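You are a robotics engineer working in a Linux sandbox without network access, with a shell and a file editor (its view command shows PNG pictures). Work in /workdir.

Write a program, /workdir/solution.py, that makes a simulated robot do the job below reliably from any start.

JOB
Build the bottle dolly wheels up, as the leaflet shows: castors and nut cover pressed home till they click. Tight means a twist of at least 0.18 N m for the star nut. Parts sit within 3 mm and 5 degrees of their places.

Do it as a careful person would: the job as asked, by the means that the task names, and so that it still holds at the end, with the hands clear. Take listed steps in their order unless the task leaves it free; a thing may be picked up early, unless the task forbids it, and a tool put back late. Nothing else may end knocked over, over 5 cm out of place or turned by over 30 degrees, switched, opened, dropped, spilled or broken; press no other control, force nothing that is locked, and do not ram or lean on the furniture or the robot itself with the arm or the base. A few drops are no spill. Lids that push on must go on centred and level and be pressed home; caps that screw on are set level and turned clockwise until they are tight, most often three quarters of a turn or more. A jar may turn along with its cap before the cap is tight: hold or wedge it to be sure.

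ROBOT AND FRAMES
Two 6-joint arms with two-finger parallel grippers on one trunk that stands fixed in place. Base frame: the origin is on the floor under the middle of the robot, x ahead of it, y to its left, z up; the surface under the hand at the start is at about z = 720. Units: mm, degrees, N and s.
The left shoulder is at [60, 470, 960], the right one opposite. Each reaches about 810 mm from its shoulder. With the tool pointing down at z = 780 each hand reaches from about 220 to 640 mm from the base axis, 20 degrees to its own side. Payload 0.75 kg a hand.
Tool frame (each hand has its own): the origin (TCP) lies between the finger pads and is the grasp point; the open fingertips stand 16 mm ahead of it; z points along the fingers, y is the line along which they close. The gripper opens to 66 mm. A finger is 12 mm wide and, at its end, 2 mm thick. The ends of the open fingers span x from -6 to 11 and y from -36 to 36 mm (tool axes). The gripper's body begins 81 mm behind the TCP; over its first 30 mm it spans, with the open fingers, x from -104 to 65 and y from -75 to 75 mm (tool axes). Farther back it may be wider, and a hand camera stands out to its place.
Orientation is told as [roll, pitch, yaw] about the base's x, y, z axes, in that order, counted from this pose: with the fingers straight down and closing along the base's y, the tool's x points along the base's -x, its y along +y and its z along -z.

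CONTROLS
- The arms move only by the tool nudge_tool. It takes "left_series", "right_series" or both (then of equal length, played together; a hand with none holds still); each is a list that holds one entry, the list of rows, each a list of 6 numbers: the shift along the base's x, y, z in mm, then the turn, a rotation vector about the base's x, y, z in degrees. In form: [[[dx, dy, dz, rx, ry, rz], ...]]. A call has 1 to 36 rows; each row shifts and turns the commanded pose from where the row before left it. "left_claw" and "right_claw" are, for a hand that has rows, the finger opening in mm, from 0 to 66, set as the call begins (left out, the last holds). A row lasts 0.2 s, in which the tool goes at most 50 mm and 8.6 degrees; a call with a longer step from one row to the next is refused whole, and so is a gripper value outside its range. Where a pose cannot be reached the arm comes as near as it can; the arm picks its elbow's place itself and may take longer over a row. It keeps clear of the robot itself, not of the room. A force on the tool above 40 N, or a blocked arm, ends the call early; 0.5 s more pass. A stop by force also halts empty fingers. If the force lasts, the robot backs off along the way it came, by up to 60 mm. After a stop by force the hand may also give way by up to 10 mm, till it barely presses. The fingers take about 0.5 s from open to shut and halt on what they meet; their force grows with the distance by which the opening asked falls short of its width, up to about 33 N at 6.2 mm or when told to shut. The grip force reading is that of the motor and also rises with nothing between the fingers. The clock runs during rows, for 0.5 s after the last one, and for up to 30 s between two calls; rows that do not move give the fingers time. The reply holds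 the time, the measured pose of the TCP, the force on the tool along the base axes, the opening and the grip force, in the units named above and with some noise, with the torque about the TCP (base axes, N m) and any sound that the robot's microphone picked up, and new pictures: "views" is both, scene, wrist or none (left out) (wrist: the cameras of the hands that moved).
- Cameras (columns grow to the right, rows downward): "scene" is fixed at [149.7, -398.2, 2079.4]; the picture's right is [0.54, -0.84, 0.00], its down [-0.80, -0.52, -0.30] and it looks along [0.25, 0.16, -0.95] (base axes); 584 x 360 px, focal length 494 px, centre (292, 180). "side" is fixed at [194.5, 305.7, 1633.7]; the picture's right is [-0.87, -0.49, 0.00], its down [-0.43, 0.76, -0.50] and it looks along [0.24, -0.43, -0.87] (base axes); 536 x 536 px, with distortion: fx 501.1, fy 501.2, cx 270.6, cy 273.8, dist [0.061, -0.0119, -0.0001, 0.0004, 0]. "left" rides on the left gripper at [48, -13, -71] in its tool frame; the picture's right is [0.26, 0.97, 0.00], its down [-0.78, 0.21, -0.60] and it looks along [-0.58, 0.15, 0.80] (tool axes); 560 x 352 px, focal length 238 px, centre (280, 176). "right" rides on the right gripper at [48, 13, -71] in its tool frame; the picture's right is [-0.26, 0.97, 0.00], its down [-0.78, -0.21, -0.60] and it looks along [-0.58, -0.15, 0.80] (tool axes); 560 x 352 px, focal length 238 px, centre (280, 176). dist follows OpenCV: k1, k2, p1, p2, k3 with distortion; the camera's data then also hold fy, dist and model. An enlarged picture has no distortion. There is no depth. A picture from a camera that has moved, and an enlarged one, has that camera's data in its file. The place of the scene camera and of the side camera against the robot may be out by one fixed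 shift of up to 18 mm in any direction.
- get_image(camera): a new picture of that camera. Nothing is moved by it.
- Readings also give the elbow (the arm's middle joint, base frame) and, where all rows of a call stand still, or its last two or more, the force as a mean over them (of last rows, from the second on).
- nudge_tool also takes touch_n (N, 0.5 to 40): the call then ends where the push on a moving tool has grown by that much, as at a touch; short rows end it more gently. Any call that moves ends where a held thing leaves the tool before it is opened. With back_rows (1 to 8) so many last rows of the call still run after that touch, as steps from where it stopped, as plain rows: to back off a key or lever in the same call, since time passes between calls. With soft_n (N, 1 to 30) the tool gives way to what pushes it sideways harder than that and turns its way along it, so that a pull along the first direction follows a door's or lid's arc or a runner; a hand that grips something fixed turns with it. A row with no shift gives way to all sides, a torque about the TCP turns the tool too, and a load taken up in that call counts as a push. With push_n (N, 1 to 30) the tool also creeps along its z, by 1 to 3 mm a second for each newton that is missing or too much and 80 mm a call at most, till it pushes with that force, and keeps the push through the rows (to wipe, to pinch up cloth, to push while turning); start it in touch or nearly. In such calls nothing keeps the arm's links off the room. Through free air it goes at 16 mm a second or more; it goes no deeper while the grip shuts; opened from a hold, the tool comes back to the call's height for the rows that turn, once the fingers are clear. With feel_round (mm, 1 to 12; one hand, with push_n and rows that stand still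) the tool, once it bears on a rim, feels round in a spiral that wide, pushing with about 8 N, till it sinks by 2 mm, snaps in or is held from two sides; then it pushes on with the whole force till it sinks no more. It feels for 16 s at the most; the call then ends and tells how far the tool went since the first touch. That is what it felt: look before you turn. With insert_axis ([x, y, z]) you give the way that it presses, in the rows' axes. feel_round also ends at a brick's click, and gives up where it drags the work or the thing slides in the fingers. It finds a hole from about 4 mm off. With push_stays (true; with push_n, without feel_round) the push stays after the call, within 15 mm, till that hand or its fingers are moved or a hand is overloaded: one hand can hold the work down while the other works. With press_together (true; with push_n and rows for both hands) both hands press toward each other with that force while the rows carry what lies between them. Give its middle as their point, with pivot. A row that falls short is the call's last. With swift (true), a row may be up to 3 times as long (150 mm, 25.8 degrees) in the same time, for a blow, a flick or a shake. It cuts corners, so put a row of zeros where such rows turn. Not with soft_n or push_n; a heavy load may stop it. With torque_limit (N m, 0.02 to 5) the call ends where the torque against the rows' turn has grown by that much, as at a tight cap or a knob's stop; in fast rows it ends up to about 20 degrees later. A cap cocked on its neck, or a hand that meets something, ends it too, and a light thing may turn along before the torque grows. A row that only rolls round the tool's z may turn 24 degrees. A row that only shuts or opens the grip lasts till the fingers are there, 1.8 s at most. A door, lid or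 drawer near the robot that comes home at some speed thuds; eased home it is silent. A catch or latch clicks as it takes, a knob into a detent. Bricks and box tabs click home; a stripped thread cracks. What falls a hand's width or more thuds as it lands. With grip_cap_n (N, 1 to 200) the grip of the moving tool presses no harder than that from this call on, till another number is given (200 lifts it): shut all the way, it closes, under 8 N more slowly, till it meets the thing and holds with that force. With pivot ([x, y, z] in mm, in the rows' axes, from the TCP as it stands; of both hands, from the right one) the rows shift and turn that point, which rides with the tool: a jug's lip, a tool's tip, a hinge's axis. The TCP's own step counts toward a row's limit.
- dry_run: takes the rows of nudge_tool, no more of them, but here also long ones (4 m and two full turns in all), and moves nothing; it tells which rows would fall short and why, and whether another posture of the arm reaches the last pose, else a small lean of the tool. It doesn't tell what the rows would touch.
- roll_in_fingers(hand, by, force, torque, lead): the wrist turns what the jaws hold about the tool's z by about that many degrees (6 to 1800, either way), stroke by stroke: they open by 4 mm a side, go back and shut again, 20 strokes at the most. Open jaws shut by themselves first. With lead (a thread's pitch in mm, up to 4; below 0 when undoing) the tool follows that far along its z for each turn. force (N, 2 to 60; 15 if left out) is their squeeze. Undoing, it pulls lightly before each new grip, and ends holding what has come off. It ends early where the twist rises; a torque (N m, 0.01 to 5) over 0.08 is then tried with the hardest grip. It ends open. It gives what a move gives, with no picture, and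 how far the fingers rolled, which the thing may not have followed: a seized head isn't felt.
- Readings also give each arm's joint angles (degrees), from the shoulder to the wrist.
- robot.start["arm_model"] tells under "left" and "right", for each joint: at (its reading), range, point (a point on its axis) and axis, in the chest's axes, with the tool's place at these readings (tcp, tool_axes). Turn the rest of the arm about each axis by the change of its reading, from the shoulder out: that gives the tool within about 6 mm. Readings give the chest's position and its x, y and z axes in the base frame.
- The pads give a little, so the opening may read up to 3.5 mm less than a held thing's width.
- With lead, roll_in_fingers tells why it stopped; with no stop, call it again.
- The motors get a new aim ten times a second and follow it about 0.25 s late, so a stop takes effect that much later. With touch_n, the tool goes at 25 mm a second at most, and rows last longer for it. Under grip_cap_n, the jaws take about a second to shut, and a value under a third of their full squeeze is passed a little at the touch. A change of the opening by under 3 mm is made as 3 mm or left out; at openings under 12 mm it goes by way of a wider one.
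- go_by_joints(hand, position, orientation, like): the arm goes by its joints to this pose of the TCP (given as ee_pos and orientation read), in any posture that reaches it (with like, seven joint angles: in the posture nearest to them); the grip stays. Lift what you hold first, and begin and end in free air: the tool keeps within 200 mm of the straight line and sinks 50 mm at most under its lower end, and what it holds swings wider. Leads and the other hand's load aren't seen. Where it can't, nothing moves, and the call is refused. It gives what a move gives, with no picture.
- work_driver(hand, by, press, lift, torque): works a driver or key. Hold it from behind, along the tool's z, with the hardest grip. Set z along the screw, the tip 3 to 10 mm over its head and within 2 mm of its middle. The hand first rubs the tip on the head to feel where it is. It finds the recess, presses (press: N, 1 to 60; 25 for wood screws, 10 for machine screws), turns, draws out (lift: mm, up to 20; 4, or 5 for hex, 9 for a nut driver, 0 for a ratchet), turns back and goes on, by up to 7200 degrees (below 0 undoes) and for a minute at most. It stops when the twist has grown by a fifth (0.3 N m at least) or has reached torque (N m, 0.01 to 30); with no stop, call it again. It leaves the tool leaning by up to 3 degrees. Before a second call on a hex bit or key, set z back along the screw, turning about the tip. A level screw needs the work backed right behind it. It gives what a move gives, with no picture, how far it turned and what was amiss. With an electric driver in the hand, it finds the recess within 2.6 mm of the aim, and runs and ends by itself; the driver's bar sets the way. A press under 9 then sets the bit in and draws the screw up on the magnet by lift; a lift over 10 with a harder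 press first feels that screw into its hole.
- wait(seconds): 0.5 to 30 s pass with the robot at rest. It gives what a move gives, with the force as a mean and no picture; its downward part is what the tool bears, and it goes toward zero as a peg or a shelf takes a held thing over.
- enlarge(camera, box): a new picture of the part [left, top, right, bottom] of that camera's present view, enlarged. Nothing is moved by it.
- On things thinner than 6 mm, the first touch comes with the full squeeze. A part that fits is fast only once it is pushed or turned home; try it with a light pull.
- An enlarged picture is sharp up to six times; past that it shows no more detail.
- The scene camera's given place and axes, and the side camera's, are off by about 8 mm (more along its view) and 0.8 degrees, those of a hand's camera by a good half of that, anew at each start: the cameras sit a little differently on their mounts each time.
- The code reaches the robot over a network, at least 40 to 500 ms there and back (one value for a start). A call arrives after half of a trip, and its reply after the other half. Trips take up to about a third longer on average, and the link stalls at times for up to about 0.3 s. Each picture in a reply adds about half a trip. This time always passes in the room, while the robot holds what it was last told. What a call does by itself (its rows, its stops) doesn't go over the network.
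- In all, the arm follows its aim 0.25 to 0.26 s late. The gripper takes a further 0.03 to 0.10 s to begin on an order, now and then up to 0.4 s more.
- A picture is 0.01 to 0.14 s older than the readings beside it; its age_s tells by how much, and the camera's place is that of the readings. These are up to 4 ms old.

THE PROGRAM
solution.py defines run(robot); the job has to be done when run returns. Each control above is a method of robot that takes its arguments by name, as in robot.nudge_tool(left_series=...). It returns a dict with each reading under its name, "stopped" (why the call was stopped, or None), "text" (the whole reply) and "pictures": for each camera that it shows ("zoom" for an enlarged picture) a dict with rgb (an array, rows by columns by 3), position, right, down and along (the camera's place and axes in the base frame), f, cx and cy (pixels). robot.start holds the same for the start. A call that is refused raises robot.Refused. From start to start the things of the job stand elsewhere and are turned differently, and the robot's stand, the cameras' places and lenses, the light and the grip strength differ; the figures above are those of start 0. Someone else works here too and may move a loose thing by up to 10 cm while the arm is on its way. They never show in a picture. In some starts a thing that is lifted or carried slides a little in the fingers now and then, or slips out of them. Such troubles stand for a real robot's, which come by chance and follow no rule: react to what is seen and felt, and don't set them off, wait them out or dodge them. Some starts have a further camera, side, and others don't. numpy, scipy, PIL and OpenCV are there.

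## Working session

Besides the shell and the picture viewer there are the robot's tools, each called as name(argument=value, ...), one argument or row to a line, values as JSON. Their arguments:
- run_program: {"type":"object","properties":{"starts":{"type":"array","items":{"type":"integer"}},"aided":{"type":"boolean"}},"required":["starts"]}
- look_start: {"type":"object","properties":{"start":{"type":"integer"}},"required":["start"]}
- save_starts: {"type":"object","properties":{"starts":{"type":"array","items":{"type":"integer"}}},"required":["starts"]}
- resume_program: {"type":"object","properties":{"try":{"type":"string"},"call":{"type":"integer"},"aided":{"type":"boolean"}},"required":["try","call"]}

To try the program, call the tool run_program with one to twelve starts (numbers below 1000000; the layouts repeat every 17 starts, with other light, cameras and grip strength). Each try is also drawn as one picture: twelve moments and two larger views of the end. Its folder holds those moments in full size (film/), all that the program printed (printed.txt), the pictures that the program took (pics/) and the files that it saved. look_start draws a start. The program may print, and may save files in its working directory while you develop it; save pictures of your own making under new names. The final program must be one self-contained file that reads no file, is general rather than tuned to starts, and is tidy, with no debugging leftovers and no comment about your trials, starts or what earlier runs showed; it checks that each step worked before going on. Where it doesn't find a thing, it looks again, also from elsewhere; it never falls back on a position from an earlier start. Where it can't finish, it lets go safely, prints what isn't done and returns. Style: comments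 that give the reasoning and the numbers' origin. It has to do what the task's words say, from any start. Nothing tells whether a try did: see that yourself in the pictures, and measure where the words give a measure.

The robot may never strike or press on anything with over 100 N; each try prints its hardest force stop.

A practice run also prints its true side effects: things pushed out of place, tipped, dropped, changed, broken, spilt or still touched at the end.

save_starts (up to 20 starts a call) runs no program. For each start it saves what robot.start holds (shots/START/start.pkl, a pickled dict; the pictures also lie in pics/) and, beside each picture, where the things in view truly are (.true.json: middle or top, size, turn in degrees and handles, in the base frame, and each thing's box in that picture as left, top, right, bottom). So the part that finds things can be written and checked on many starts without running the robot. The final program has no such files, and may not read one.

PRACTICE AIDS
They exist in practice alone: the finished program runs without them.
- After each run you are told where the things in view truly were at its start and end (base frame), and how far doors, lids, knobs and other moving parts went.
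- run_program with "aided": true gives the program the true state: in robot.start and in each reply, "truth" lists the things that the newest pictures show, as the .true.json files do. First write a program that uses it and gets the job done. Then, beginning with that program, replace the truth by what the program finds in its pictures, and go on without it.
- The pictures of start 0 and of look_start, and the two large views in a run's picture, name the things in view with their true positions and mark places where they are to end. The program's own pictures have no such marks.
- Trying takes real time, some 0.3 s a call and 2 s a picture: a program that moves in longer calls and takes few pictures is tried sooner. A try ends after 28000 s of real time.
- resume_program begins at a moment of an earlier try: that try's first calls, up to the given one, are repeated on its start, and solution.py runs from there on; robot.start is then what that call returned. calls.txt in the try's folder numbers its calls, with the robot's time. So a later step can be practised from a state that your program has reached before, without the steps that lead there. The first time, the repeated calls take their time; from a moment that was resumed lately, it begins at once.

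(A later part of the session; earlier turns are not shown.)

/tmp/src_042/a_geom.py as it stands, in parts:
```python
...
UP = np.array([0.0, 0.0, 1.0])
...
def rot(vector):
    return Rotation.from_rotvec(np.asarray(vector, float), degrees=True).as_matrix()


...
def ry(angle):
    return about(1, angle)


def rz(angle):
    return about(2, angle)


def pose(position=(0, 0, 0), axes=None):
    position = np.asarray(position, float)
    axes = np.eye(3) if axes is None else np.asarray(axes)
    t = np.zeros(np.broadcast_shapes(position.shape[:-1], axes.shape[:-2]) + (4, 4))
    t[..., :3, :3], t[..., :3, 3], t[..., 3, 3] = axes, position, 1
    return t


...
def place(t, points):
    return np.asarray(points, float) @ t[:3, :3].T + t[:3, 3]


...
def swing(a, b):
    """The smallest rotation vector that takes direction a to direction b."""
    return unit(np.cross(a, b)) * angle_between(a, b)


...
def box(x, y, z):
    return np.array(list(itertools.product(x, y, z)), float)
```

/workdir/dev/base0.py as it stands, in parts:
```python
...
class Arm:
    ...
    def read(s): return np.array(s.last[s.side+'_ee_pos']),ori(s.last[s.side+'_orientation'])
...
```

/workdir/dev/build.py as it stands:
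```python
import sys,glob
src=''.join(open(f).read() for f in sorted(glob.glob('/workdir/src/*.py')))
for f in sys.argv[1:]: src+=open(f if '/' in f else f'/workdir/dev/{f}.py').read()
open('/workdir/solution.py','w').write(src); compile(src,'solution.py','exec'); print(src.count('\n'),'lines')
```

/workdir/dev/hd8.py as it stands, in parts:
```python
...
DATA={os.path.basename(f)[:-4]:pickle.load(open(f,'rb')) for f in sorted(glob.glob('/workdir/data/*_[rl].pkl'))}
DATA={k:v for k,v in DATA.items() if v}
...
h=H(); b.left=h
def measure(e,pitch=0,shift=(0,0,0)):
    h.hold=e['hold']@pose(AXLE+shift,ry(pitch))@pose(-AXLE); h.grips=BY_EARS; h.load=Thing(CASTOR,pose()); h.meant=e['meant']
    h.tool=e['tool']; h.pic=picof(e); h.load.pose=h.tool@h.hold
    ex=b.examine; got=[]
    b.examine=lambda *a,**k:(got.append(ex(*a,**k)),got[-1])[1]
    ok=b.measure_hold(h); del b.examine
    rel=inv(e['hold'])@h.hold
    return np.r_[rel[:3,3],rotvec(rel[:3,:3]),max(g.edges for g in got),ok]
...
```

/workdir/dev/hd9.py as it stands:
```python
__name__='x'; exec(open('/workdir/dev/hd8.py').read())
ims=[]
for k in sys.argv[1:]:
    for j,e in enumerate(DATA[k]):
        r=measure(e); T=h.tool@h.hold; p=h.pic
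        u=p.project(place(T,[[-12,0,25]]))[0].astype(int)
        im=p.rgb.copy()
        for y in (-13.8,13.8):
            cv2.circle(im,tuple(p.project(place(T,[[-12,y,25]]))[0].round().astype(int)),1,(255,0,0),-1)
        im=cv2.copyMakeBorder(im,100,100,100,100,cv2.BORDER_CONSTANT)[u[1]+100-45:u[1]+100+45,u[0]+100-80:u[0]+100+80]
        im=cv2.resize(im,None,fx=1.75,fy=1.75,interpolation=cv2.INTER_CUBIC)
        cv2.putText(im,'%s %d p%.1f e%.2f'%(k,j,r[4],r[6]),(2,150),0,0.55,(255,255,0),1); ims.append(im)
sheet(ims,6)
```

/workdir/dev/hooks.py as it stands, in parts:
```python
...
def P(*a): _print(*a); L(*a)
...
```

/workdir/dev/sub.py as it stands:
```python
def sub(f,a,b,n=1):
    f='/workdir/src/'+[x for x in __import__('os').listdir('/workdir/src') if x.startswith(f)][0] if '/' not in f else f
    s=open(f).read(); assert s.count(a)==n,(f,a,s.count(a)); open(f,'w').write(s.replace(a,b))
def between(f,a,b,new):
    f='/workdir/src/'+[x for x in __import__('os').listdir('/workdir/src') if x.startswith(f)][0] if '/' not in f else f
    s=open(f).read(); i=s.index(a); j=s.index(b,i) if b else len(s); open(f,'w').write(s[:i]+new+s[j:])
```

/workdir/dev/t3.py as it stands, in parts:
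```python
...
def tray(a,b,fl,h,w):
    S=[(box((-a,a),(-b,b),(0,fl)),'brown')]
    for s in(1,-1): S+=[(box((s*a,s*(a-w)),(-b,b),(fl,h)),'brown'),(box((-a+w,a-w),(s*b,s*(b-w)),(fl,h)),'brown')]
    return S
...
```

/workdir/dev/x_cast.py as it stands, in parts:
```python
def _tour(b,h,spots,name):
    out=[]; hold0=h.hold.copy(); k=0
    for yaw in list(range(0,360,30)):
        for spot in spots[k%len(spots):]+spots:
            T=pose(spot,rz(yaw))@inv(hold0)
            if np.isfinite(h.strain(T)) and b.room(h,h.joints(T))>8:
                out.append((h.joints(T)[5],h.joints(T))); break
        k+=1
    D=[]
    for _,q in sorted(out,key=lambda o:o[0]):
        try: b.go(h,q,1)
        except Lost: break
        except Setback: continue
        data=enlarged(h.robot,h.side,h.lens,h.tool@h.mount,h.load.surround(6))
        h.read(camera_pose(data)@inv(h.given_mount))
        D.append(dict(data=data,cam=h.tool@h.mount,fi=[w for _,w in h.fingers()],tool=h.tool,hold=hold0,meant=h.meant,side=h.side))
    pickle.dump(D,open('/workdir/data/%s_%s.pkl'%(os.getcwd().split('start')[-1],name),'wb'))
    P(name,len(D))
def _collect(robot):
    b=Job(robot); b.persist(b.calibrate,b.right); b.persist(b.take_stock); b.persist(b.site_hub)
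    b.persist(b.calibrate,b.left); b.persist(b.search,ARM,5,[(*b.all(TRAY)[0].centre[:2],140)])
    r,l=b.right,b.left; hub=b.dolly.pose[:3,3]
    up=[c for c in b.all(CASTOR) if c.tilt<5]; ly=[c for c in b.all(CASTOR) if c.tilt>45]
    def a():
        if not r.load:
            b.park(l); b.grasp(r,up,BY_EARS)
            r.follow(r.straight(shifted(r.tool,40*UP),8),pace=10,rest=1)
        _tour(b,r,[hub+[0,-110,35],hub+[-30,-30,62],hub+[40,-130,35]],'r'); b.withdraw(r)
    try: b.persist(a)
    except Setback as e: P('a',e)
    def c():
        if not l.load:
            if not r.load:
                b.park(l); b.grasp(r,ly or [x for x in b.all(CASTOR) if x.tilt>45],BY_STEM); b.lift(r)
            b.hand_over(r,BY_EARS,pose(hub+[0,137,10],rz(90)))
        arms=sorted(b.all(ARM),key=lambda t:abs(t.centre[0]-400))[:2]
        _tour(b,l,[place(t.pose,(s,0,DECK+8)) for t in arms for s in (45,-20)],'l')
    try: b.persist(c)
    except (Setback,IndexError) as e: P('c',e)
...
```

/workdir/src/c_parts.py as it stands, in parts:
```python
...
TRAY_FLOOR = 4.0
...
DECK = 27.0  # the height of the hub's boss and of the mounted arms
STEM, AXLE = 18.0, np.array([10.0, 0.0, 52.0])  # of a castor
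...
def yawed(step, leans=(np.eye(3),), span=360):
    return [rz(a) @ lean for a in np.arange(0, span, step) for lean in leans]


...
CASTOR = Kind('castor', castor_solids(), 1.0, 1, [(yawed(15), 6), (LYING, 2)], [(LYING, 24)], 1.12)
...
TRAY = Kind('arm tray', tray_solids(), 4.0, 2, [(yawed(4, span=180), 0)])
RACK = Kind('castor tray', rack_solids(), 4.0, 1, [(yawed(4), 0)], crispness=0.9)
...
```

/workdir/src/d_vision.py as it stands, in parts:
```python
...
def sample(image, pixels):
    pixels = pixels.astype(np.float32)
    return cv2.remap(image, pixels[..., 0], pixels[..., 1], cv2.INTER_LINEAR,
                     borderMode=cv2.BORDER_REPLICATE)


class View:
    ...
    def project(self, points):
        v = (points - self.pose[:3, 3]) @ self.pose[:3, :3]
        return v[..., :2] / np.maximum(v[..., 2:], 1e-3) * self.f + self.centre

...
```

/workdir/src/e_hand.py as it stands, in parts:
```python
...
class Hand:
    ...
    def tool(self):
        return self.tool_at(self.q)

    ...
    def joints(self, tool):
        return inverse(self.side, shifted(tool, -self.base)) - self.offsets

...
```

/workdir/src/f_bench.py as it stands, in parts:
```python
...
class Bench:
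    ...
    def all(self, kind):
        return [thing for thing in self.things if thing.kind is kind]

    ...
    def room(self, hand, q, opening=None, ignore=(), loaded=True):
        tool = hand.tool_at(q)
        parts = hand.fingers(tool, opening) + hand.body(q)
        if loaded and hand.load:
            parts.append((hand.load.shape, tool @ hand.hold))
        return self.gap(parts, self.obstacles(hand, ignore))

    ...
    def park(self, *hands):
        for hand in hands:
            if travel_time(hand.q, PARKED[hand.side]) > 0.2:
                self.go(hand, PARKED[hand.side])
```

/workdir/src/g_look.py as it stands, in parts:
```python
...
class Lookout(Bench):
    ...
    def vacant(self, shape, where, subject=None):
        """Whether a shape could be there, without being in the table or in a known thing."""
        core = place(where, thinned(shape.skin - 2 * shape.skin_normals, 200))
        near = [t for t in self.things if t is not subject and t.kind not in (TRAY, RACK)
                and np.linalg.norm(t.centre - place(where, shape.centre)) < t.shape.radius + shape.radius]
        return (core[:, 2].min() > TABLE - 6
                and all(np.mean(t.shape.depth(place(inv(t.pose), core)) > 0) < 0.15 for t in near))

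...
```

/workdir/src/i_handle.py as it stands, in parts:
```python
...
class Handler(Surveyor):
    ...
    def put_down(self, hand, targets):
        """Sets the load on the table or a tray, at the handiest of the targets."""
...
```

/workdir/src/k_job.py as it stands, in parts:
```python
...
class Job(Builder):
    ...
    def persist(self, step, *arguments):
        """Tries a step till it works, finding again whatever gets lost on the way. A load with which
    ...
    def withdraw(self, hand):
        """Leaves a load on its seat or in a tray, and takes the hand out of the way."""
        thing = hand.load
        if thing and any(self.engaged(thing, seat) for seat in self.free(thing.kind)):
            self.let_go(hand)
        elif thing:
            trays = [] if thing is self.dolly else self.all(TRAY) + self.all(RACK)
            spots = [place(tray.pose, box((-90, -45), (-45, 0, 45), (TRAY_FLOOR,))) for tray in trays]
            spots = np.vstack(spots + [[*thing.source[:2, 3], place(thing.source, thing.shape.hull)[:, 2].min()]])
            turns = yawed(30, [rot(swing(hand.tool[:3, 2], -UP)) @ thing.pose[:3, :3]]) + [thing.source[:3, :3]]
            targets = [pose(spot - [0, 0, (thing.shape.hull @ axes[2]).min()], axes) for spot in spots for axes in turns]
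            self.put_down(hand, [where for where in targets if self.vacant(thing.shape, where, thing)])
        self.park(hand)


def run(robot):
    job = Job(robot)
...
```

View /workdir/view/a.png

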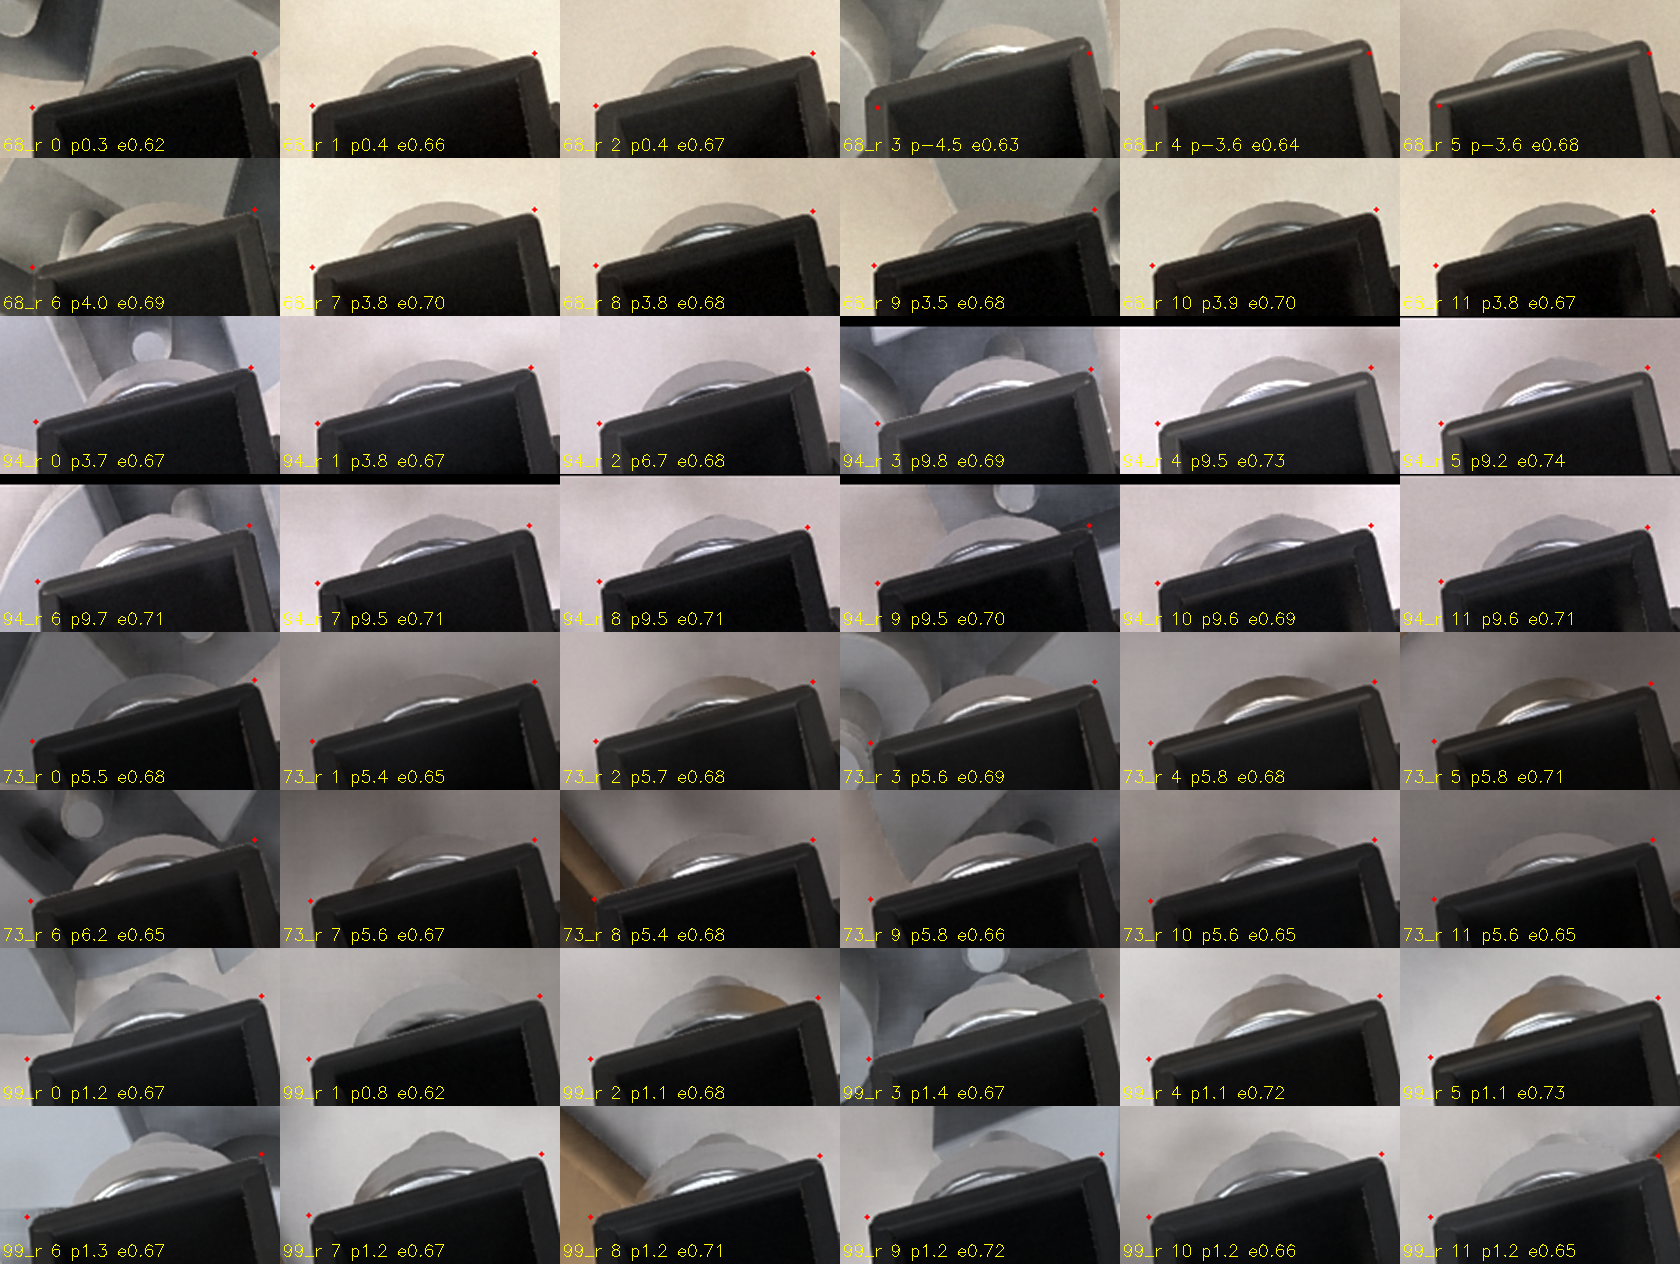

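```bash
cd /workdir; cat > dev/hd10.py <<'E'
__name__='x'; exec(open('/workdir/dev/hd8.py').read())
np.set_printoptions(precision=0,linewidth=220)
for k,seq in DATA.items():
    print(k,seq[0]['data']['white'])
    for j in (3,4,5,6,10):
        e=seq[j]; r=measure(e); p=h.pic
        T=h.tool@h.hold
        if k=='68_r' and j in(3,4,5): T=T@pose(AXLE,ry(4))@pose(-AXLE)
        turns=pose(AXLE,ry(np.arange(-7,5.1,0.5)))@pose(-AXLE)
        edges=np.array([place(T@t,box((-12,),range(-12,13),(25,))) for t in turns])
        l=sample(p.smooth,p.project(edges)).max(2)/p.white.max()
        print('  ',j,' '.join('%3d'%v for v in np.minimum(l,1.1).mean(1)*100))
E
python3 dev/hd10.py
```

```text
68_r [108. 107. 101.]
   3  42  43  43  45  47  52  58  65  71  75  78  79  80  79  78  78  78  79  81  84  91 100 105 106 106
   4  42  44  47  51  57  64  72  83  95 103 105 101  92  83  78  77  78  82  93 106 109 110 110 110 110
   5  41  43  46  50  56  63  74  87 102 108 108 101  90  80  75  73  74  79  92 106 109 109 110 110 110
   6  62  66  69  69  68  66  65  64  65  67  70  77  90 101 105 105 104 103 102 102 103 104 105 106 106
   10  35  35  35  35  36  37  38  40  43  47  51  58  74  94 105 108 108 107 106 105 104 103 103 104 106
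73_r [98. 95. 97.]
   3  63  67  67  64  61  58  57  56  55  56  57  60  66  79  93 103 106 107 108 109 109 109 109 109 109
   4  62  65  69  74  76  73  66  59  54  52  53  58  71  92 106 109 110 109 109 109 109 109 109 109 109
   5  48  50  52  56  57  56  52  48  46  45  47  54  70  90 100 104 106 106 106 105 104 104 104 104 104
   6  44  44  45  46  46  46  46  47  49  51  55  64  81  96 100 100  99  98  97  95  93  92  92  93  93
   10  45  45  44  43  41  40  40  40  41  42  44  47  56  75  98 109 110 110 109 109 109 109 109 109 108
79_r [108. 105.  99.]
   3  43  47  55  64  68  66  60  55  53  52  52  56  63  77  96 104 104 104 103 103 102 102 101 100  99
   4  51  56  62  67  66  63  62  61  58  54  53  56  67  90 109 110 110 110 110 110 110 110 110 110 110
   5  36  41  46  48  48  49  51  51  49  46  46  51  62  83 105 109 109 110 110 110 110 110 110 110 110
   6  40  43  43  42  42  42  42  42  43  44  49  57  74  98 106 107 107 107 105 104 104 105 106 105 104
   10  35  37  39  40  41  40  40  39  39  40  43  50  60  78  99 107 108 108 108 107 107 108 108 109 109
84_r [103. 103. 107.]
   3  46  53  60  64  64  62  60  59  58  57  58  60  64  74  89 100 103 102 102 102 102 102 101 101 101
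   4  54  60  64  69  75  82  84  80  72  65  63  65  76  96 109 110 110 110 110 110 110 110 110 110 110
   5  46  50  55  62  71  81  85  80  71  63  60  61  69  88 104 109 109 109 110 110 110 110 110 110 110
   6  41  43  45  47  49  50  50  49  48  48  50  54  64  82  99 103 103 102 101 100 100 101 101 102 102
   10  34  34  35  35  35  34  34  34  35  36  39  45  55  72  95 105 107 107 106 105 104 105 106 107 108
89_r [99. 95. 95.]
   3  49  55  59  62  62  63  62  61  61  61  63  68  76  90 101 104 104 103 103 102 102 102 102 102 102
   4  57  63  72  81  86  84  76  67  62  61  62  68  84 104 109 109 110 110 110 110 110 110 110 110 110
   5  54  60  68  76  79  76  69  62  59  58  61  67  83 103 107 108 108 108 108 109 109 110 110 110 110
   6  49  50  51  51  50  50  49  50  51  53  57  67  82  97 104 105 105 104 102 101 100 100 100 100 101
   10  45  45  44  43  43  43  43  44  45  47  50  55  67  87 101 107 108 108 108 108 108 108 109 109 108
94_r [123. 123. 134.]
   3  65  64  63  62  61  60  60  60  61  62  64  68  77  87  95  98  99 100 102 103 103 103 103 103 102
   4  75  81  86  85  80  73  68  64  63  64  68  79  95 106 109 110 110 110 110 110 110 110 110 110 110
   5  68  78  84  84  78  70  62  57  55  56  60  71  88 102 106 107 107 108 108 108 109 110 110 110 110
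   6  56  58  59  58  57  55  55  55  56  57  62  72  87 101 105 106 106 106 105 104 103 103 103 104 104
   10  41  40  40  39  39  40  40  41  43  44  46  53  67  87 102 108 109 109 109 108 107 107 107 106 106
97_r [138. 136. 135.]
   3  48  54  60  61  59  56  54  54  54  54  57  61  67  79 100 105 104 104 104 104 104 104 104 104 104
   4  57  62  65  65  66  69  69  65  60  57  58  62  70  90 109 110 110 110 110 110 110 110 110 110 110
   5  48  52  54  56  62  70  72  67  58  53  53  56  63  82 106 109 109 109 109 110 110 110 110 110 110
   6  44  46  46  47  48  49  48  47  46  46  49  54  61  78  94  94  94  93  92  92  92  93  94  95  96
   10  41  42  44  45  44  43  42  42  42  43  46  52  59  76 104 109 110 109 109 109 109 108 108 109 110
99_r [115. 118. 124.]
   3  46  46  46  46  46  46  46  47  48  49  50  54  63  76  89  96  99 100 101 102 103 103 102 102 102
   4  52  51  48  46  44  43  43  44  44  45  48  57  73  93 104 108 109 109 110 109 109 109 109 109 109
   5  55  54  50  46  43  41  41  41  41  42  45  54  72  93 101 105 106 106 106 106 106 107 107 107 107
   6  44  44  44  43  43  43  44  45  46  47  50  58  72  88 100 104 104 104 104 104 103 102 101 100  99
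   10  41  41  41  41  41  41  42  43  44  45  47  52  64  81  96 101 103 105 106 107 107 108 108 109 109
```

```bash
cd /workdir; cat > /tmp/e3.py <<'E'
exec(open('/workdir/dev/sub.py').read())
between('k_','            trays = [] if thing is self.dolly','        self.park(hand)\n\n\ndef run','''            trays = [] if thing is self.dolly else self.all(TRAY) + self.all(RACK)
            spots = [place(tray.pose, box((-90, -45), (-45, 0, 45), (TRAY_FLOOR,))) for tray in trays]
            if thing.kind is not CASTOR:  # which came out of a hole, or would topple off the block
                spots.append([*thing.source[:2, 3], place(thing.source, thing.shape.hull)[:, 2].min()])
            turns = yawed(30, [rot(swing(hand.tool[:3, 2], -UP)) @ thing.pose[:3, :3]]) + [thing.source[:3, :3]]
            targets = [pose(spot - [0, 0, (thing.shape.hull @ axes[2]).min()], axes) for spot in np.vstack(spots) for axes in turns]
            self.put_down(hand, [where for where in targets if self.vacant(thing.shape, where, thing)])
''')
f='/workdir/dev/x_cast.py'
sub(f,'''    try: b.persist(a)
    except Setback as e: P('a',e)
''','')
sub(f,'(s,0,DECK+8)','(s,0,DECK+11)')
sub(f,"b.room(h,h.joints(T))>8","b.room(h,h.joints(T))>5")
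sub(f,"range(0,360,30)","range(0,360,20)")
sub(f,"hub+[0,137,10],rz(90)","hub+[0,137,10],rz(110)")
E
python3 /tmp/e3.py; python3 dev/build.py hooks x_cast
```

```text
2558 lines
```

run_program(
  starts=[94,68,84,90,87,81],
  aided=true,
)

```text
start 94: the program ran to its end; ended at 229 s after 156 calls; force stops 0; side effects: wd castor3 is still touched; picture: runs/049_start94/film.png
truly, at the start (base frame, mm): dolly hub middle [562.0, -89.0, 745.0], turned -49.0 degrees; dolly arm middle [428.0, 228.0, 736.0], turned -84.0 degrees; dolly arm middle [484.0, 234.0, 736.0], turned -84.0 degrees; dolly arm middle [540.0, 239.0, 736.0], turned -84.0 degrees; dolly arm middle [595.0, 245.0, 736.0], turned -84.0 degrees; dolly arm middle [651.0, 250.0, 736.0], turned -84.0 degrees; clamp plate middle [430.0, -319.0, 731.0], turned -95.0 degrees; star nut middle [384.0, -429.0, 734.0], turned -16.0 degrees; nut cover middle [457.0, -437.0, 729.0], turned 34.0 degrees; castor middle [544.0, -307.0, 755.0], turned -5.0 degrees; castor middle [539.0, -369.0, 755.0], turned -5.0 degrees; castor middle [534.0, -430.0, 755.0], turned -5.0 degrees; castor middle [660.0, -312.0, 747.0], turned 178.0 degrees; castor middle [606.0, -406.0, 755.0], turned -5.0 degrees; second castor wheel middle [546.0, -369.0, 778.0], turned to 0.0 degrees (shut 0.0, open 360.0); third castor wheel middle [541.0, -431.0, 778.0], turned to 0.0 degrees (shut 0.0, open 360.0)
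truly, at the end (base frame, mm): dolly hub middle [457.0, -70.0, 745.0], turned -19.0 degrees; dolly arm middle [428.0, 228.0, 736.0], turned -84.0 degrees; dolly arm middle [484.0, 234.0, 736.0], turned -84.0 degrees; dolly arm middle [540.0, 239.0, 736.0], turned -84.0 degrees; dolly arm middle [595.0, 245.0, 736.0], turned -84.0 degrees; dolly arm middle [651.0, 250.0, 736.0], turned -84.0 degrees; clamp plate middle [430.0, -319.0, 731.0], turned -95.0 degrees; star nut middle [384.0, -429.0, 734.0], turned -16.0 degrees; nut cover middle [457.0, -437.0, 729.0], turned 34.0 degrees; castor middle [544.0, -307.0, 755.0], turned -5.0 degrees; castor middle [539.0, -369.0, 755.0], turned -5.0 degrees; castor middle [534.0, -430.0, 755.0], turned -5.0 degrees; castor middle [427.0, 184.0, 791.0], turned 161.0 degrees; castor middle [606.0, -406.0, 755.0], turned -5.0 degrees; fourth castor wheel middle [420.0, 185.0, 814.0], turned to -10.3 degrees (shut 0.0, open 360.0); dolly arm tray middle [539.0, 241.0, 726.0], turned -84.0 degrees
truly, parts that move: second castor wheel turns from 0 (shut) to 360 (open) degrees: 0 at the start, 0 to 0 on the way, 0 at the end; third castor wheel turns from 0 (shut) to 360 (open) degrees: 0 at the start, 0 to 0 on the way, 0 at the end; first castor wheel turns from 0 (shut) to 360 (open) degrees: -0 at the start, -0 to -0 on the way, -0 at the end; fourth castor wheel turns from 0 (shut) to 360 (open) degrees: -7 at the start, -10.3 to -7 on the way, -10.3 at the end; fifth castor wheel turns from 0 (shut) to 360 (open) degrees: 0 at the start, 0 to 0 on the way, 0 at the end
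l 18

start 68: the program ran to its end; ended at 266 s after 172 calls; force stops 0; side effects: wd castor1 is still touched; picture: runs/049_start68/film.png
truly, at the start (base frame, mm): dolly hub middle [528.0, -112.0, 745.0], turned -108.0 degrees; dolly arm middle [408.0, 231.0, 736.0], turned -97.0 degrees; dolly arm middle [464.0, 225.0, 736.0], turned -97.0 degrees; dolly arm middle [520.0, 218.0, 736.0], turned -97.0 degrees; dolly arm middle [575.0, 212.0, 736.0], turned -97.0 degrees; dolly arm middle [631.0, 205.0, 736.0], turned -97.0 degrees; clamp plate middle [430.0, -355.0, 731.0], turned -90.0 degrees; star nut middle [395.0, -455.0, 734.0], turned -90.0 degrees; nut cover middle [465.0, -455.0, 729.0], turned -90.0 degrees; castor middle [543.0, -333.0, 755.0], turned 0.0 degrees; castor middle [530.0, -545.0, 734.0], turned -107.0 degrees; castor middle [543.0, -457.0, 755.0], turned 0.0 degrees; castor middle [693.0, -314.0, 734.0], turned -131.0 degrees; castor middle [640.0, -463.0, 755.0], turned 155.0 degrees; third castor wheel middle [550.0, -457.0, 778.0], turned to 0.0 degrees (shut 0.0, open 360.0); first castor wheel middle [550.0, -333.0, 778.0], turned to -0.0 degrees (shut 0.0, open 360.0)
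truly, at the end (base frame, mm): dolly hub middle [467.0, -94.0, 745.0], turned -118.0 degrees; dolly arm middle [408.0, 231.0, 736.0], turned -97.0 degrees; dolly arm middle [464.0, 225.0, 736.0], turned -97.0 degrees; dolly arm middle [520.0, 218.0, 736.0], turned -97.0 degrees; dolly arm middle [575.0, 212.0, 736.0], turned -97.0 degrees; dolly arm middle [631.0, 205.0, 736.0], turned -97.0 degrees; clamp plate middle [430.0, -355.0, 731.0], turned -90.0 degrees; star nut middle [395.0, -455.0, 734.0], turned -90.0 degrees; nut cover middle [465.0, -455.0, 729.0], turned -90.0 degrees; castor middle [543.0, -333.0, 755.0], turned 0.0 degrees; castor middle [400.0, 192.0, 789.0], turned 161.0 degrees; castor middle [543.0, -457.0, 755.0], turned 0.0 degrees; castor middle [693.0, -314.0, 734.0], turned -131.0 degrees; castor middle [640.0, -463.0, 755.0], turned 155.0 degrees; second castor wheel middle [392.0, 195.0, 811.0], turned to -4.3 degrees (shut 0.0, open 360.0); dolly arm tray middle [520.0, 220.0, 726.0], turned -97.0 degrees
truly, parts that move: third castor wheel turns from 0 (shut) to 360 (open) degrees: 0 at the start, 0 to 0 on the way, 0 at the end; first castor wheel turns from 0 (shut) to 360 (open) degrees: -0 at the start, -0 to -0 on the way, -0 at the end; second castor wheel turns from 0 (shut) to 360 (open) degrees: 0 at the start, -4.3 to 0 on the way, -4.3 at the end; fourth castor wheel turns from 0 (shut) to 360 (open) degrees: -18.9 at the start, -18.9 to -18.9 on the way, -18.9 at the end
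l 18

start 84: the program ran to its end; ended at 240 s after 165 calls; force stops 0; side effects: wd castor0 is still touched; picture: runs/049_start84/film.png
truly, at the start (base frame, mm): dolly hub middle [559.0, -48.0, 745.0], turned 154.0 degrees; dolly arm middle [389.0, 227.0, 736.0], turned -91.0 degrees; dolly arm middle [444.0, 226.0, 736.0], turned -91.0 degrees; dolly arm middle [500.0, 224.0, 736.0], turned -91.0 degrees; dolly arm middle [556.0, 223.0, 736.0], turned -91.0 degrees; dolly arm middle [612.0, 222.0, 736.0], turned -91.0 degrees; clamp plate middle [453.0, -313.0, 731.0], turned 94.0 degrees; star nut middle [395.0, -423.0, 734.0], turned -90.0 degrees; nut cover middle [494.0, -416.0, 729.0], turned 82.0 degrees; castor middle [368.0, -361.0, 739.0], turned -20.0 degrees; castor middle [542.0, -362.0, 755.0], turned 0.0 degrees; castor middle [542.0, -424.0, 755.0], turned 0.0 degrees; castor middle [674.0, -306.0, 740.0], turned -59.0 degrees; castor middle [612.0, -393.0, 755.0], turned 0.0 degrees; first castor wheel middle [367.0, -384.0, 739.0], turned to 1.3 degrees (shut 0.0, open 360.0); second castor wheel middle [549.0, -362.0, 778.0], turned to -0.0 degrees (shut 0.0, open 360.0)
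truly, at the end (base frame, mm): dolly hub middle [462.0, -73.0, 745.0], turned -161.0 degrees; dolly arm middle [389.0, 227.0, 736.0], turned -91.0 degrees; dolly arm middle [444.0, 226.0, 736.0], turned -91.0 degrees; dolly arm middle [500.0, 224.0, 736.0], turned -91.0 degrees; dolly arm middle [556.0, 223.0, 736.0], turned -91.0 degrees; dolly arm middle [612.0, 222.0, 736.0], turned -91.0 degrees; clamp plate middle [451.0, -313.0, 731.0], turned 94.0 degrees; star nut middle [393.0, -424.0, 734.0], turned -89.0 degrees; nut cover middle [493.0, -416.0, 729.0], turned 82.0 degrees; castor middle [388.0, 178.0, 790.0], turned 160.0 degrees; castor middle [540.0, -362.0, 755.0], turned 1.0 degrees; castor middle [541.0, -424.0, 755.0], turned 1.0 degrees; castor middle [673.0, -305.0, 739.0], turned -60.0 degrees; castor middle [611.0, -393.0, 755.0], turned 1.0 degrees; first castor wheel middle [381.0, 180.0, 812.0], turned to 1.4 degrees (shut 0.0, open 360.0); dolly arm tray middle [501.0, 226.0, 726.0], turned -91.0 degrees
truly, parts that move: first castor wheel turns from 0 (shut) to 360 (open) degrees: 1.3 at the start, 1.3 to 1.4 on the way, 1.4 at the end; second castor wheel turns from 0 (shut) to 360 (open) degrees: -0 at the start, -0 to -0 on the way, 0 at the end; fourth castor wheel turns from 0 (shut) to 360 (open) degrees: -14.8 at the start, -14.8 to -14.8 on the way, -14.8 at the end
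l 17

start 90: the program ran to its end; ended at 290 s after 160 calls; force stops 0; side effects: wd castor1 is still touched; picture: runs/049_start90/film.png
truly, at the start (base frame, mm): dolly hub middle [462.0, -37.0, 745.0], turned 20.0 degrees; dolly arm middle [341.0, 169.0, 736.0], turned -73.0 degrees; dolly arm middle [394.0, 185.0, 736.0], turned -73.0 degrees; dolly arm middle [448.0, 201.0, 736.0], turned -73.0 degrees; dolly arm middle [502.0, 217.0, 736.0], turned -73.0 degrees; dolly arm middle [555.0, 233.0, 736.0], turned -73.0 degrees; clamp plate middle [324.0, -252.0, 731.0], turned -98.0 degrees; star nut middle [258.0, -338.0, 734.0], turned 78.0 degrees; nut cover middle [345.0, -356.0, 729.0], turned -98.0 degrees; castor middle [439.0, -246.0, 755.0], turned -8.0 degrees; castor middle [584.0, -280.0, 734.0], turned -85.0 degrees; castor middle [421.0, -369.0, 755.0], turned -8.0 degrees; castor middle [504.0, -286.0, 755.0], turned -8.0 degrees; castor middle [523.0, -351.0, 755.0], turned 144.0 degrees; first castor wheel middle [446.0, -247.0, 778.0], turned to -0.0 degrees (shut 0.0, open 360.0); third castor wheel middle [428.0, -370.0, 778.0], turned to 0.0 degrees (shut 0.0, open 360.0)
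truly, at the end (base frame, mm): dolly hub middle [439.0, -62.0, 745.0], turned 5.0 degrees; dolly arm middle [341.0, 169.0, 736.0], turned -73.0 degrees; dolly arm middle [394.0, 185.0, 736.0], turned -73.0 degrees; dolly arm middle [448.0, 201.0, 736.0], turned -73.0 degrees; dolly arm middle [502.0, 217.0, 736.0], turned -73.0 degrees; dolly arm middle [555.0, 233.0, 736.0], turned -73.0 degrees; clamp plate middle [321.0, -251.0, 731.0], turned -98.0 degrees; star nut middle [256.0, -338.0, 734.0], turned 79.0 degrees; nut cover middle [342.0, -355.0, 729.0], turned -98.0 degrees; castor middle [436.0, -245.0, 755.0], turned -8.0 degrees; castor middle [401.0, 146.0, 785.0], turned 161.0 degrees; castor middle [419.0, -368.0, 755.0], turned -8.0 degrees; castor middle [501.0, -285.0, 755.0], turned -8.0 degrees; castor middle [569.0, -336.0, 735.0], turned 57.0 degrees; second castor wheel middle [392.0, 149.0, 807.0], turned to 4.1 degrees (shut 0.0, open 360.0); dolly arm tray middle [448.0, 203.0, 726.0], turned -73.0 degrees
truly, parts that move: first castor wheel turns from 0 (shut) to 360 (open) degrees: -0 at the start, -0 to -0 on the way, -0 at the end; third castor wheel turns from 0 (shut) to 360 (open) degrees: 0 at the start, 0 to 0 on the way, 0 at the end; fourth castor wheel turns from 0 (shut) to 360 (open) degrees: 0 at the start, 0 to 0 on the way, 0 at the end; fifth castor wheel turns from 0 (shut) to 360 (open) degrees: -0 at the start, -0 to 11.2 on the way, 11.2 at the end; second castor wheel turns from 0 (shut) to 360 (open) degrees: 5.6 at the start, 4.1 to 5.6 on the way, 4.1 at the end
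l 17

start 87: the program ran to its end; ended at 283 s after 169 calls; force stops 0; side effects: none; picture: runs/049_start87/film.png
truly, at the start (base frame, mm): dolly hub middle [412.0, -33.0, 745.0], turned 179.0 degrees; dolly arm middle [266.0, 270.0, 736.0], turned -89.0 degrees; dolly arm middle [322.0, 271.0, 736.0], turned -89.0 degrees; dolly arm middle [378.0, 272.0, 736.0], turned -89.0 degrees; dolly arm middle [434.0, 273.0, 736.0], turned -89.0 degrees; dolly arm middle [490.0, 275.0, 736.0], turned -89.0 degrees; clamp plate middle [280.0, -305.0, 731.0], turned -90.0 degrees; star nut middle [227.0, -404.0, 734.0], turned 84.0 degrees; nut cover middle [315.0, -405.0, 729.0], turned -90.0 degrees; castor middle [388.0, -214.0, 734.0], turned -117.0 degrees; castor middle [393.0, -345.0, 755.0], turned 0.0 degrees; castor middle [495.0, -225.0, 737.0], turned -102.0 degrees; castor middle [463.0, -314.0, 755.0], turned 0.0 degrees; castor middle [463.0, -376.0, 755.0], turned 0.0 degrees; fifth castor wheel middle [470.0, -376.0, 778.0], turned to -0.0 degrees (shut 0.0, open 360.0); second castor wheel middle [400.0, -345.0, 778.0], turned to -0.0 degrees (shut 0.0, open 360.0)
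truly, at the end (base frame, mm): dolly hub middle [374.0, -8.0, 745.0], turned 180.0 degrees; dolly arm middle [266.0, 270.0, 736.0], turned -89.0 degrees; dolly arm middle [322.0, 271.0, 736.0], turned -89.0 degrees; dolly arm middle [378.0, 272.0, 736.0], turned -89.0 degrees; dolly arm middle [434.0, 273.0, 736.0], turned -89.0 degrees; dolly arm middle [490.0, 275.0, 736.0], turned -89.0 degrees; clamp plate middle [280.0, -305.0, 731.0], turned -90.0 degrees; star nut middle [227.0, -404.0, 734.0], turned 84.0 degrees; nut cover middle [315.0, -405.0, 729.0], turned -90.0 degrees; castor middle [391.0, -150.0, 734.0], turned -27.0 degrees; castor middle [393.0, -345.0, 755.0], turned 0.0 degrees; castor middle [495.0, -225.0, 737.0], turned -102.0 degrees; castor middle [463.0, -314.0, 755.0], turned 0.0 degrees; castor middle [463.0, -376.0, 755.0], turned 0.0 degrees; first castor wheel middle [387.0, -173.0, 734.0], turned to -1.9 degrees (shut 0.0, open 360.0); third castor wheel middle [472.0, -227.0, 738.0], turned to -2.9 degrees (shut 0.0, open 360.0)
truly, parts that move: fifth castor wheel turns from 0 (shut) to 360 (open) degrees: -0 at the start, -0 to -0 on the way, -0 at the end; second castor wheel turns from 0 (shut) to 360 (open) degrees: -0 at the start, -0 to -0 on the way, -0 at the end; third castor wheel turns from 0 (shut) to 360 (open) degrees: -2.9 at the start, -2.9 to -2.9 on the way, -2.9 at the end; first castor wheel turns from 0 (shut) to 360 (open) degrees: 0 at the start, -1.9 to 0 on the way, -1.9 at the end; fourth castor wheel turns from 0 (shut) to 360 (open) degrees: -0 at the start, -0 to -0 on the way, -0 at the end
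c lost track of the castor

start 81: the program ran to its end; ended at 247 s after 159 calls; force stops 0; side effects: wd castor1 is still touched; picture: runs/049_start81/film.png
truly, at the start (base frame, mm): dolly hub middle [432.0, -49.0, 745.0], turned 16.0 degrees; dolly arm middle [334.0, 228.0, 736.0], turned -82.0 degrees; dolly arm middle [389.0, 236.0, 736.0], turned -82.0 degrees; dolly arm middle [445.0, 245.0, 736.0], turned -82.0 degrees; dolly arm middle [500.0, 253.0, 736.0], turned -82.0 degrees; dolly arm middle [555.0, 261.0, 736.0], turned -82.0 degrees; clamp plate middle [327.0, -296.0, 731.0], turned -96.0 degrees; star nut middle [281.0, -391.0, 734.0], turned -96.0 degrees; nut cover middle [376.0, -421.0, 729.0], turned -105.0 degrees; castor middle [441.0, -286.0, 755.0], turned -6.0 degrees; castor middle [541.0, -206.0, 734.0], turned -155.0 degrees; castor middle [428.0, -409.0, 755.0], turned -6.0 degrees; castor middle [579.0, -327.0, 734.0], turned 33.0 degrees; castor middle [625.0, -407.0, 735.0], turned 80.0 degrees; first castor wheel middle [448.0, -287.0, 778.0], turned to -0.0 degrees (shut 0.0, open 360.0); third castor wheel middle [435.0, -410.0, 778.0], turned to -0.0 degrees (shut 0.0, open 360.0)
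truly, at the end (base frame, mm): dolly hub middle [372.0, -42.0, 745.0], turned 16.0 degrees; dolly arm middle [334.0, 228.0, 736.0], turned -82.0 degrees; dolly arm middle [389.0, 236.0, 736.0], turned -82.0 degrees; dolly arm middle [445.0, 245.0, 736.0], turned -82.0 degrees; dolly arm middle [500.0, 253.0, 736.0], turned -82.0 degrees; dolly arm middle [555.0, 261.0, 736.0], turned -82.0 degrees; clamp plate middle [327.0, -296.0, 731.0], turned -96.0 degrees; star nut middle [281.0, -391.0, 734.0], turned -96.0 degrees; nut cover middle [376.0, -421.0, 729.0], turned -105.0 degrees; castor middle [441.0, -286.0, 755.0], turned -6.0 degrees; castor middle [390.0, 198.0, 790.0], turned 160.0 degrees; castor middle [428.0, -409.0, 755.0], turned -6.0 degrees; castor middle [579.0, -327.0, 734.0], turned 33.0 degrees; castor middle [625.0, -407.0, 735.0], turned 80.0 degrees; second castor wheel middle [383.0, 200.0, 812.0], turned to -0.3 degrees (shut 0.0, open 360.0); dolly arm tray middle [444.0, 246.0, 726.0], turned -82.0 degrees
truly, parts that move: first castor wheel turns from 0 (shut) to 360 (open) degrees: -0 at the start, -0 to -0 on the way, -0 at the end; third castor wheel turns from 0 (shut) to 360 (open) degrees: -0 at the start, -0 to -0 on the way, -0 at the end; second castor wheel turns from 0 (shut) to 360 (open) degrees: 0 at the start, -0.3 to 0 on the way, -0.3 at the end; fourth castor wheel turns from 0 (shut) to 360 (open) degrees: -6.7 at the start, -6.7 to -6.7 on the way, -6.7 at the end
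l 18
```

```bash
cd /workdir; python3 dev/hd8.py 2>&1 | grep -A2 '_l'; grep -E 'SETBACK' runs/049_start87/dev.log | head -3; python3 dev/hd9.py 94_l 84_l 81_l
```

```text
68_l pitch [-0.5 -4.2 -2.8 -2.7 -2.8 -0.  -0.1 -0.7 -1.  -1.  -0.  -0.2  2.4  2.1  1.9  2.1  2.1  2.2] 
     tipx [ 1.2  4.4  3.2  3.1  3.2  0.8  0.9  1.3  1.6  1.6  0.7  1.  -0.6 -0.3 -0.1 -0.3 -0.3 -0.3] 
     e    [0.72 0.69 0.74 0.72 0.71 0.7  0.68 0.7  0.71 0.7  0.69 0.7  0.68 0.71 0.7  0.7  0.69 0.7 ] y sd 0.20 z sd 0.79
--
81_l pitch [-0.   0.1  0.1  0.2  0.1  0.1 -0.  -0.1 -0.1 -0.1  0.1  0.1 -0.1 -0.1 -0.   0.2  0.  -0. ] 
     tipx [1.7 1.5 1.5 1.5 1.5 1.5 1.7 1.7 1.7 1.8 1.5 1.5 1.6 1.7 1.6 1.5 1.6 1.6] 
     e    [0.7  0.73 0.76 0.76 0.75 0.72 0.73 0.75 0.72 0.72 0.69 0.7  0.7  0.69 0.72 0.72 0.71 0.71] y sd 0.05 z sd 0.02
84_l pitch [-6.1 -5.1 -2.9  0.  -0.3 -0.6 -0.8 -0.9 -1.  -0.1 -0.1 -0.9 -0.8 -0.5 -0.2 -0.2 -0.3] 
     tipx [ 1.9  1.  -1.1 -3.7 -3.4 -3.1 -3.  -3.  -2.8 -3.6 -3.6 -2.9 -2.9 -3.3 -3.5 -3.6 -3.4] 
     e    [0.64 0.62 0.69 0.71 0.65 0.68 0.7  0.7  0.67 0.63 0.66 0.66 0.67 0.67 0.67 0.68 0.67] y sd 0.14 z sd 0.22
--
90_l pitch [-7.1 -6.6 -6.4 -6.5  0.2 -0.1  2.1  2.1  1.8  2.1  1.9  1.5  3.6  3.4  4.1  3.8  3.6] 
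     tipx [ 5.9  5.5  5.3  5.4 -0.5 -0.2 -1.3 -1.3 -1.  -1.2 -1.1 -0.8 -1.9 -2.  -2.6 -2.2 -2.1] 
     e    [0.64 0.63 0.65 0.62 0.66 0.69 0.66 0.67 0.63 0.62 0.62 0.62 0.65 0.65 0.59 0.64 0.68] y sd 0.27 z sd 1.26
94_l pitch [-1.3 -7.4 -6.6 -6.1 -0.6 -0.4 -0.8 -1.7 -1.7 -2.2 -0.1 -0.9 -1.9 -1.9 -2.  -0.8 -1.5 -1.8] 
     tipx [ 0.9  6.5  5.8  5.3  0.4  0.1  0.5  1.2  1.2  1.7 -0.2  0.7  1.5  1.5  1.5  0.4  1.   1.3] 
     e    [0.64 0.6  0.61 0.59 0.68 0.67 0.66 0.67 0.63 0.65 0.66 0.64 0.63 0.68 0.66 0.62 0.67 0.65] y sd 0.30 z sd 0.27
[112 157] SETBACK lost track of the castor
[121 179] SETBACK lost track of the castor
[127 191] SETBACK lost track of the castor
```

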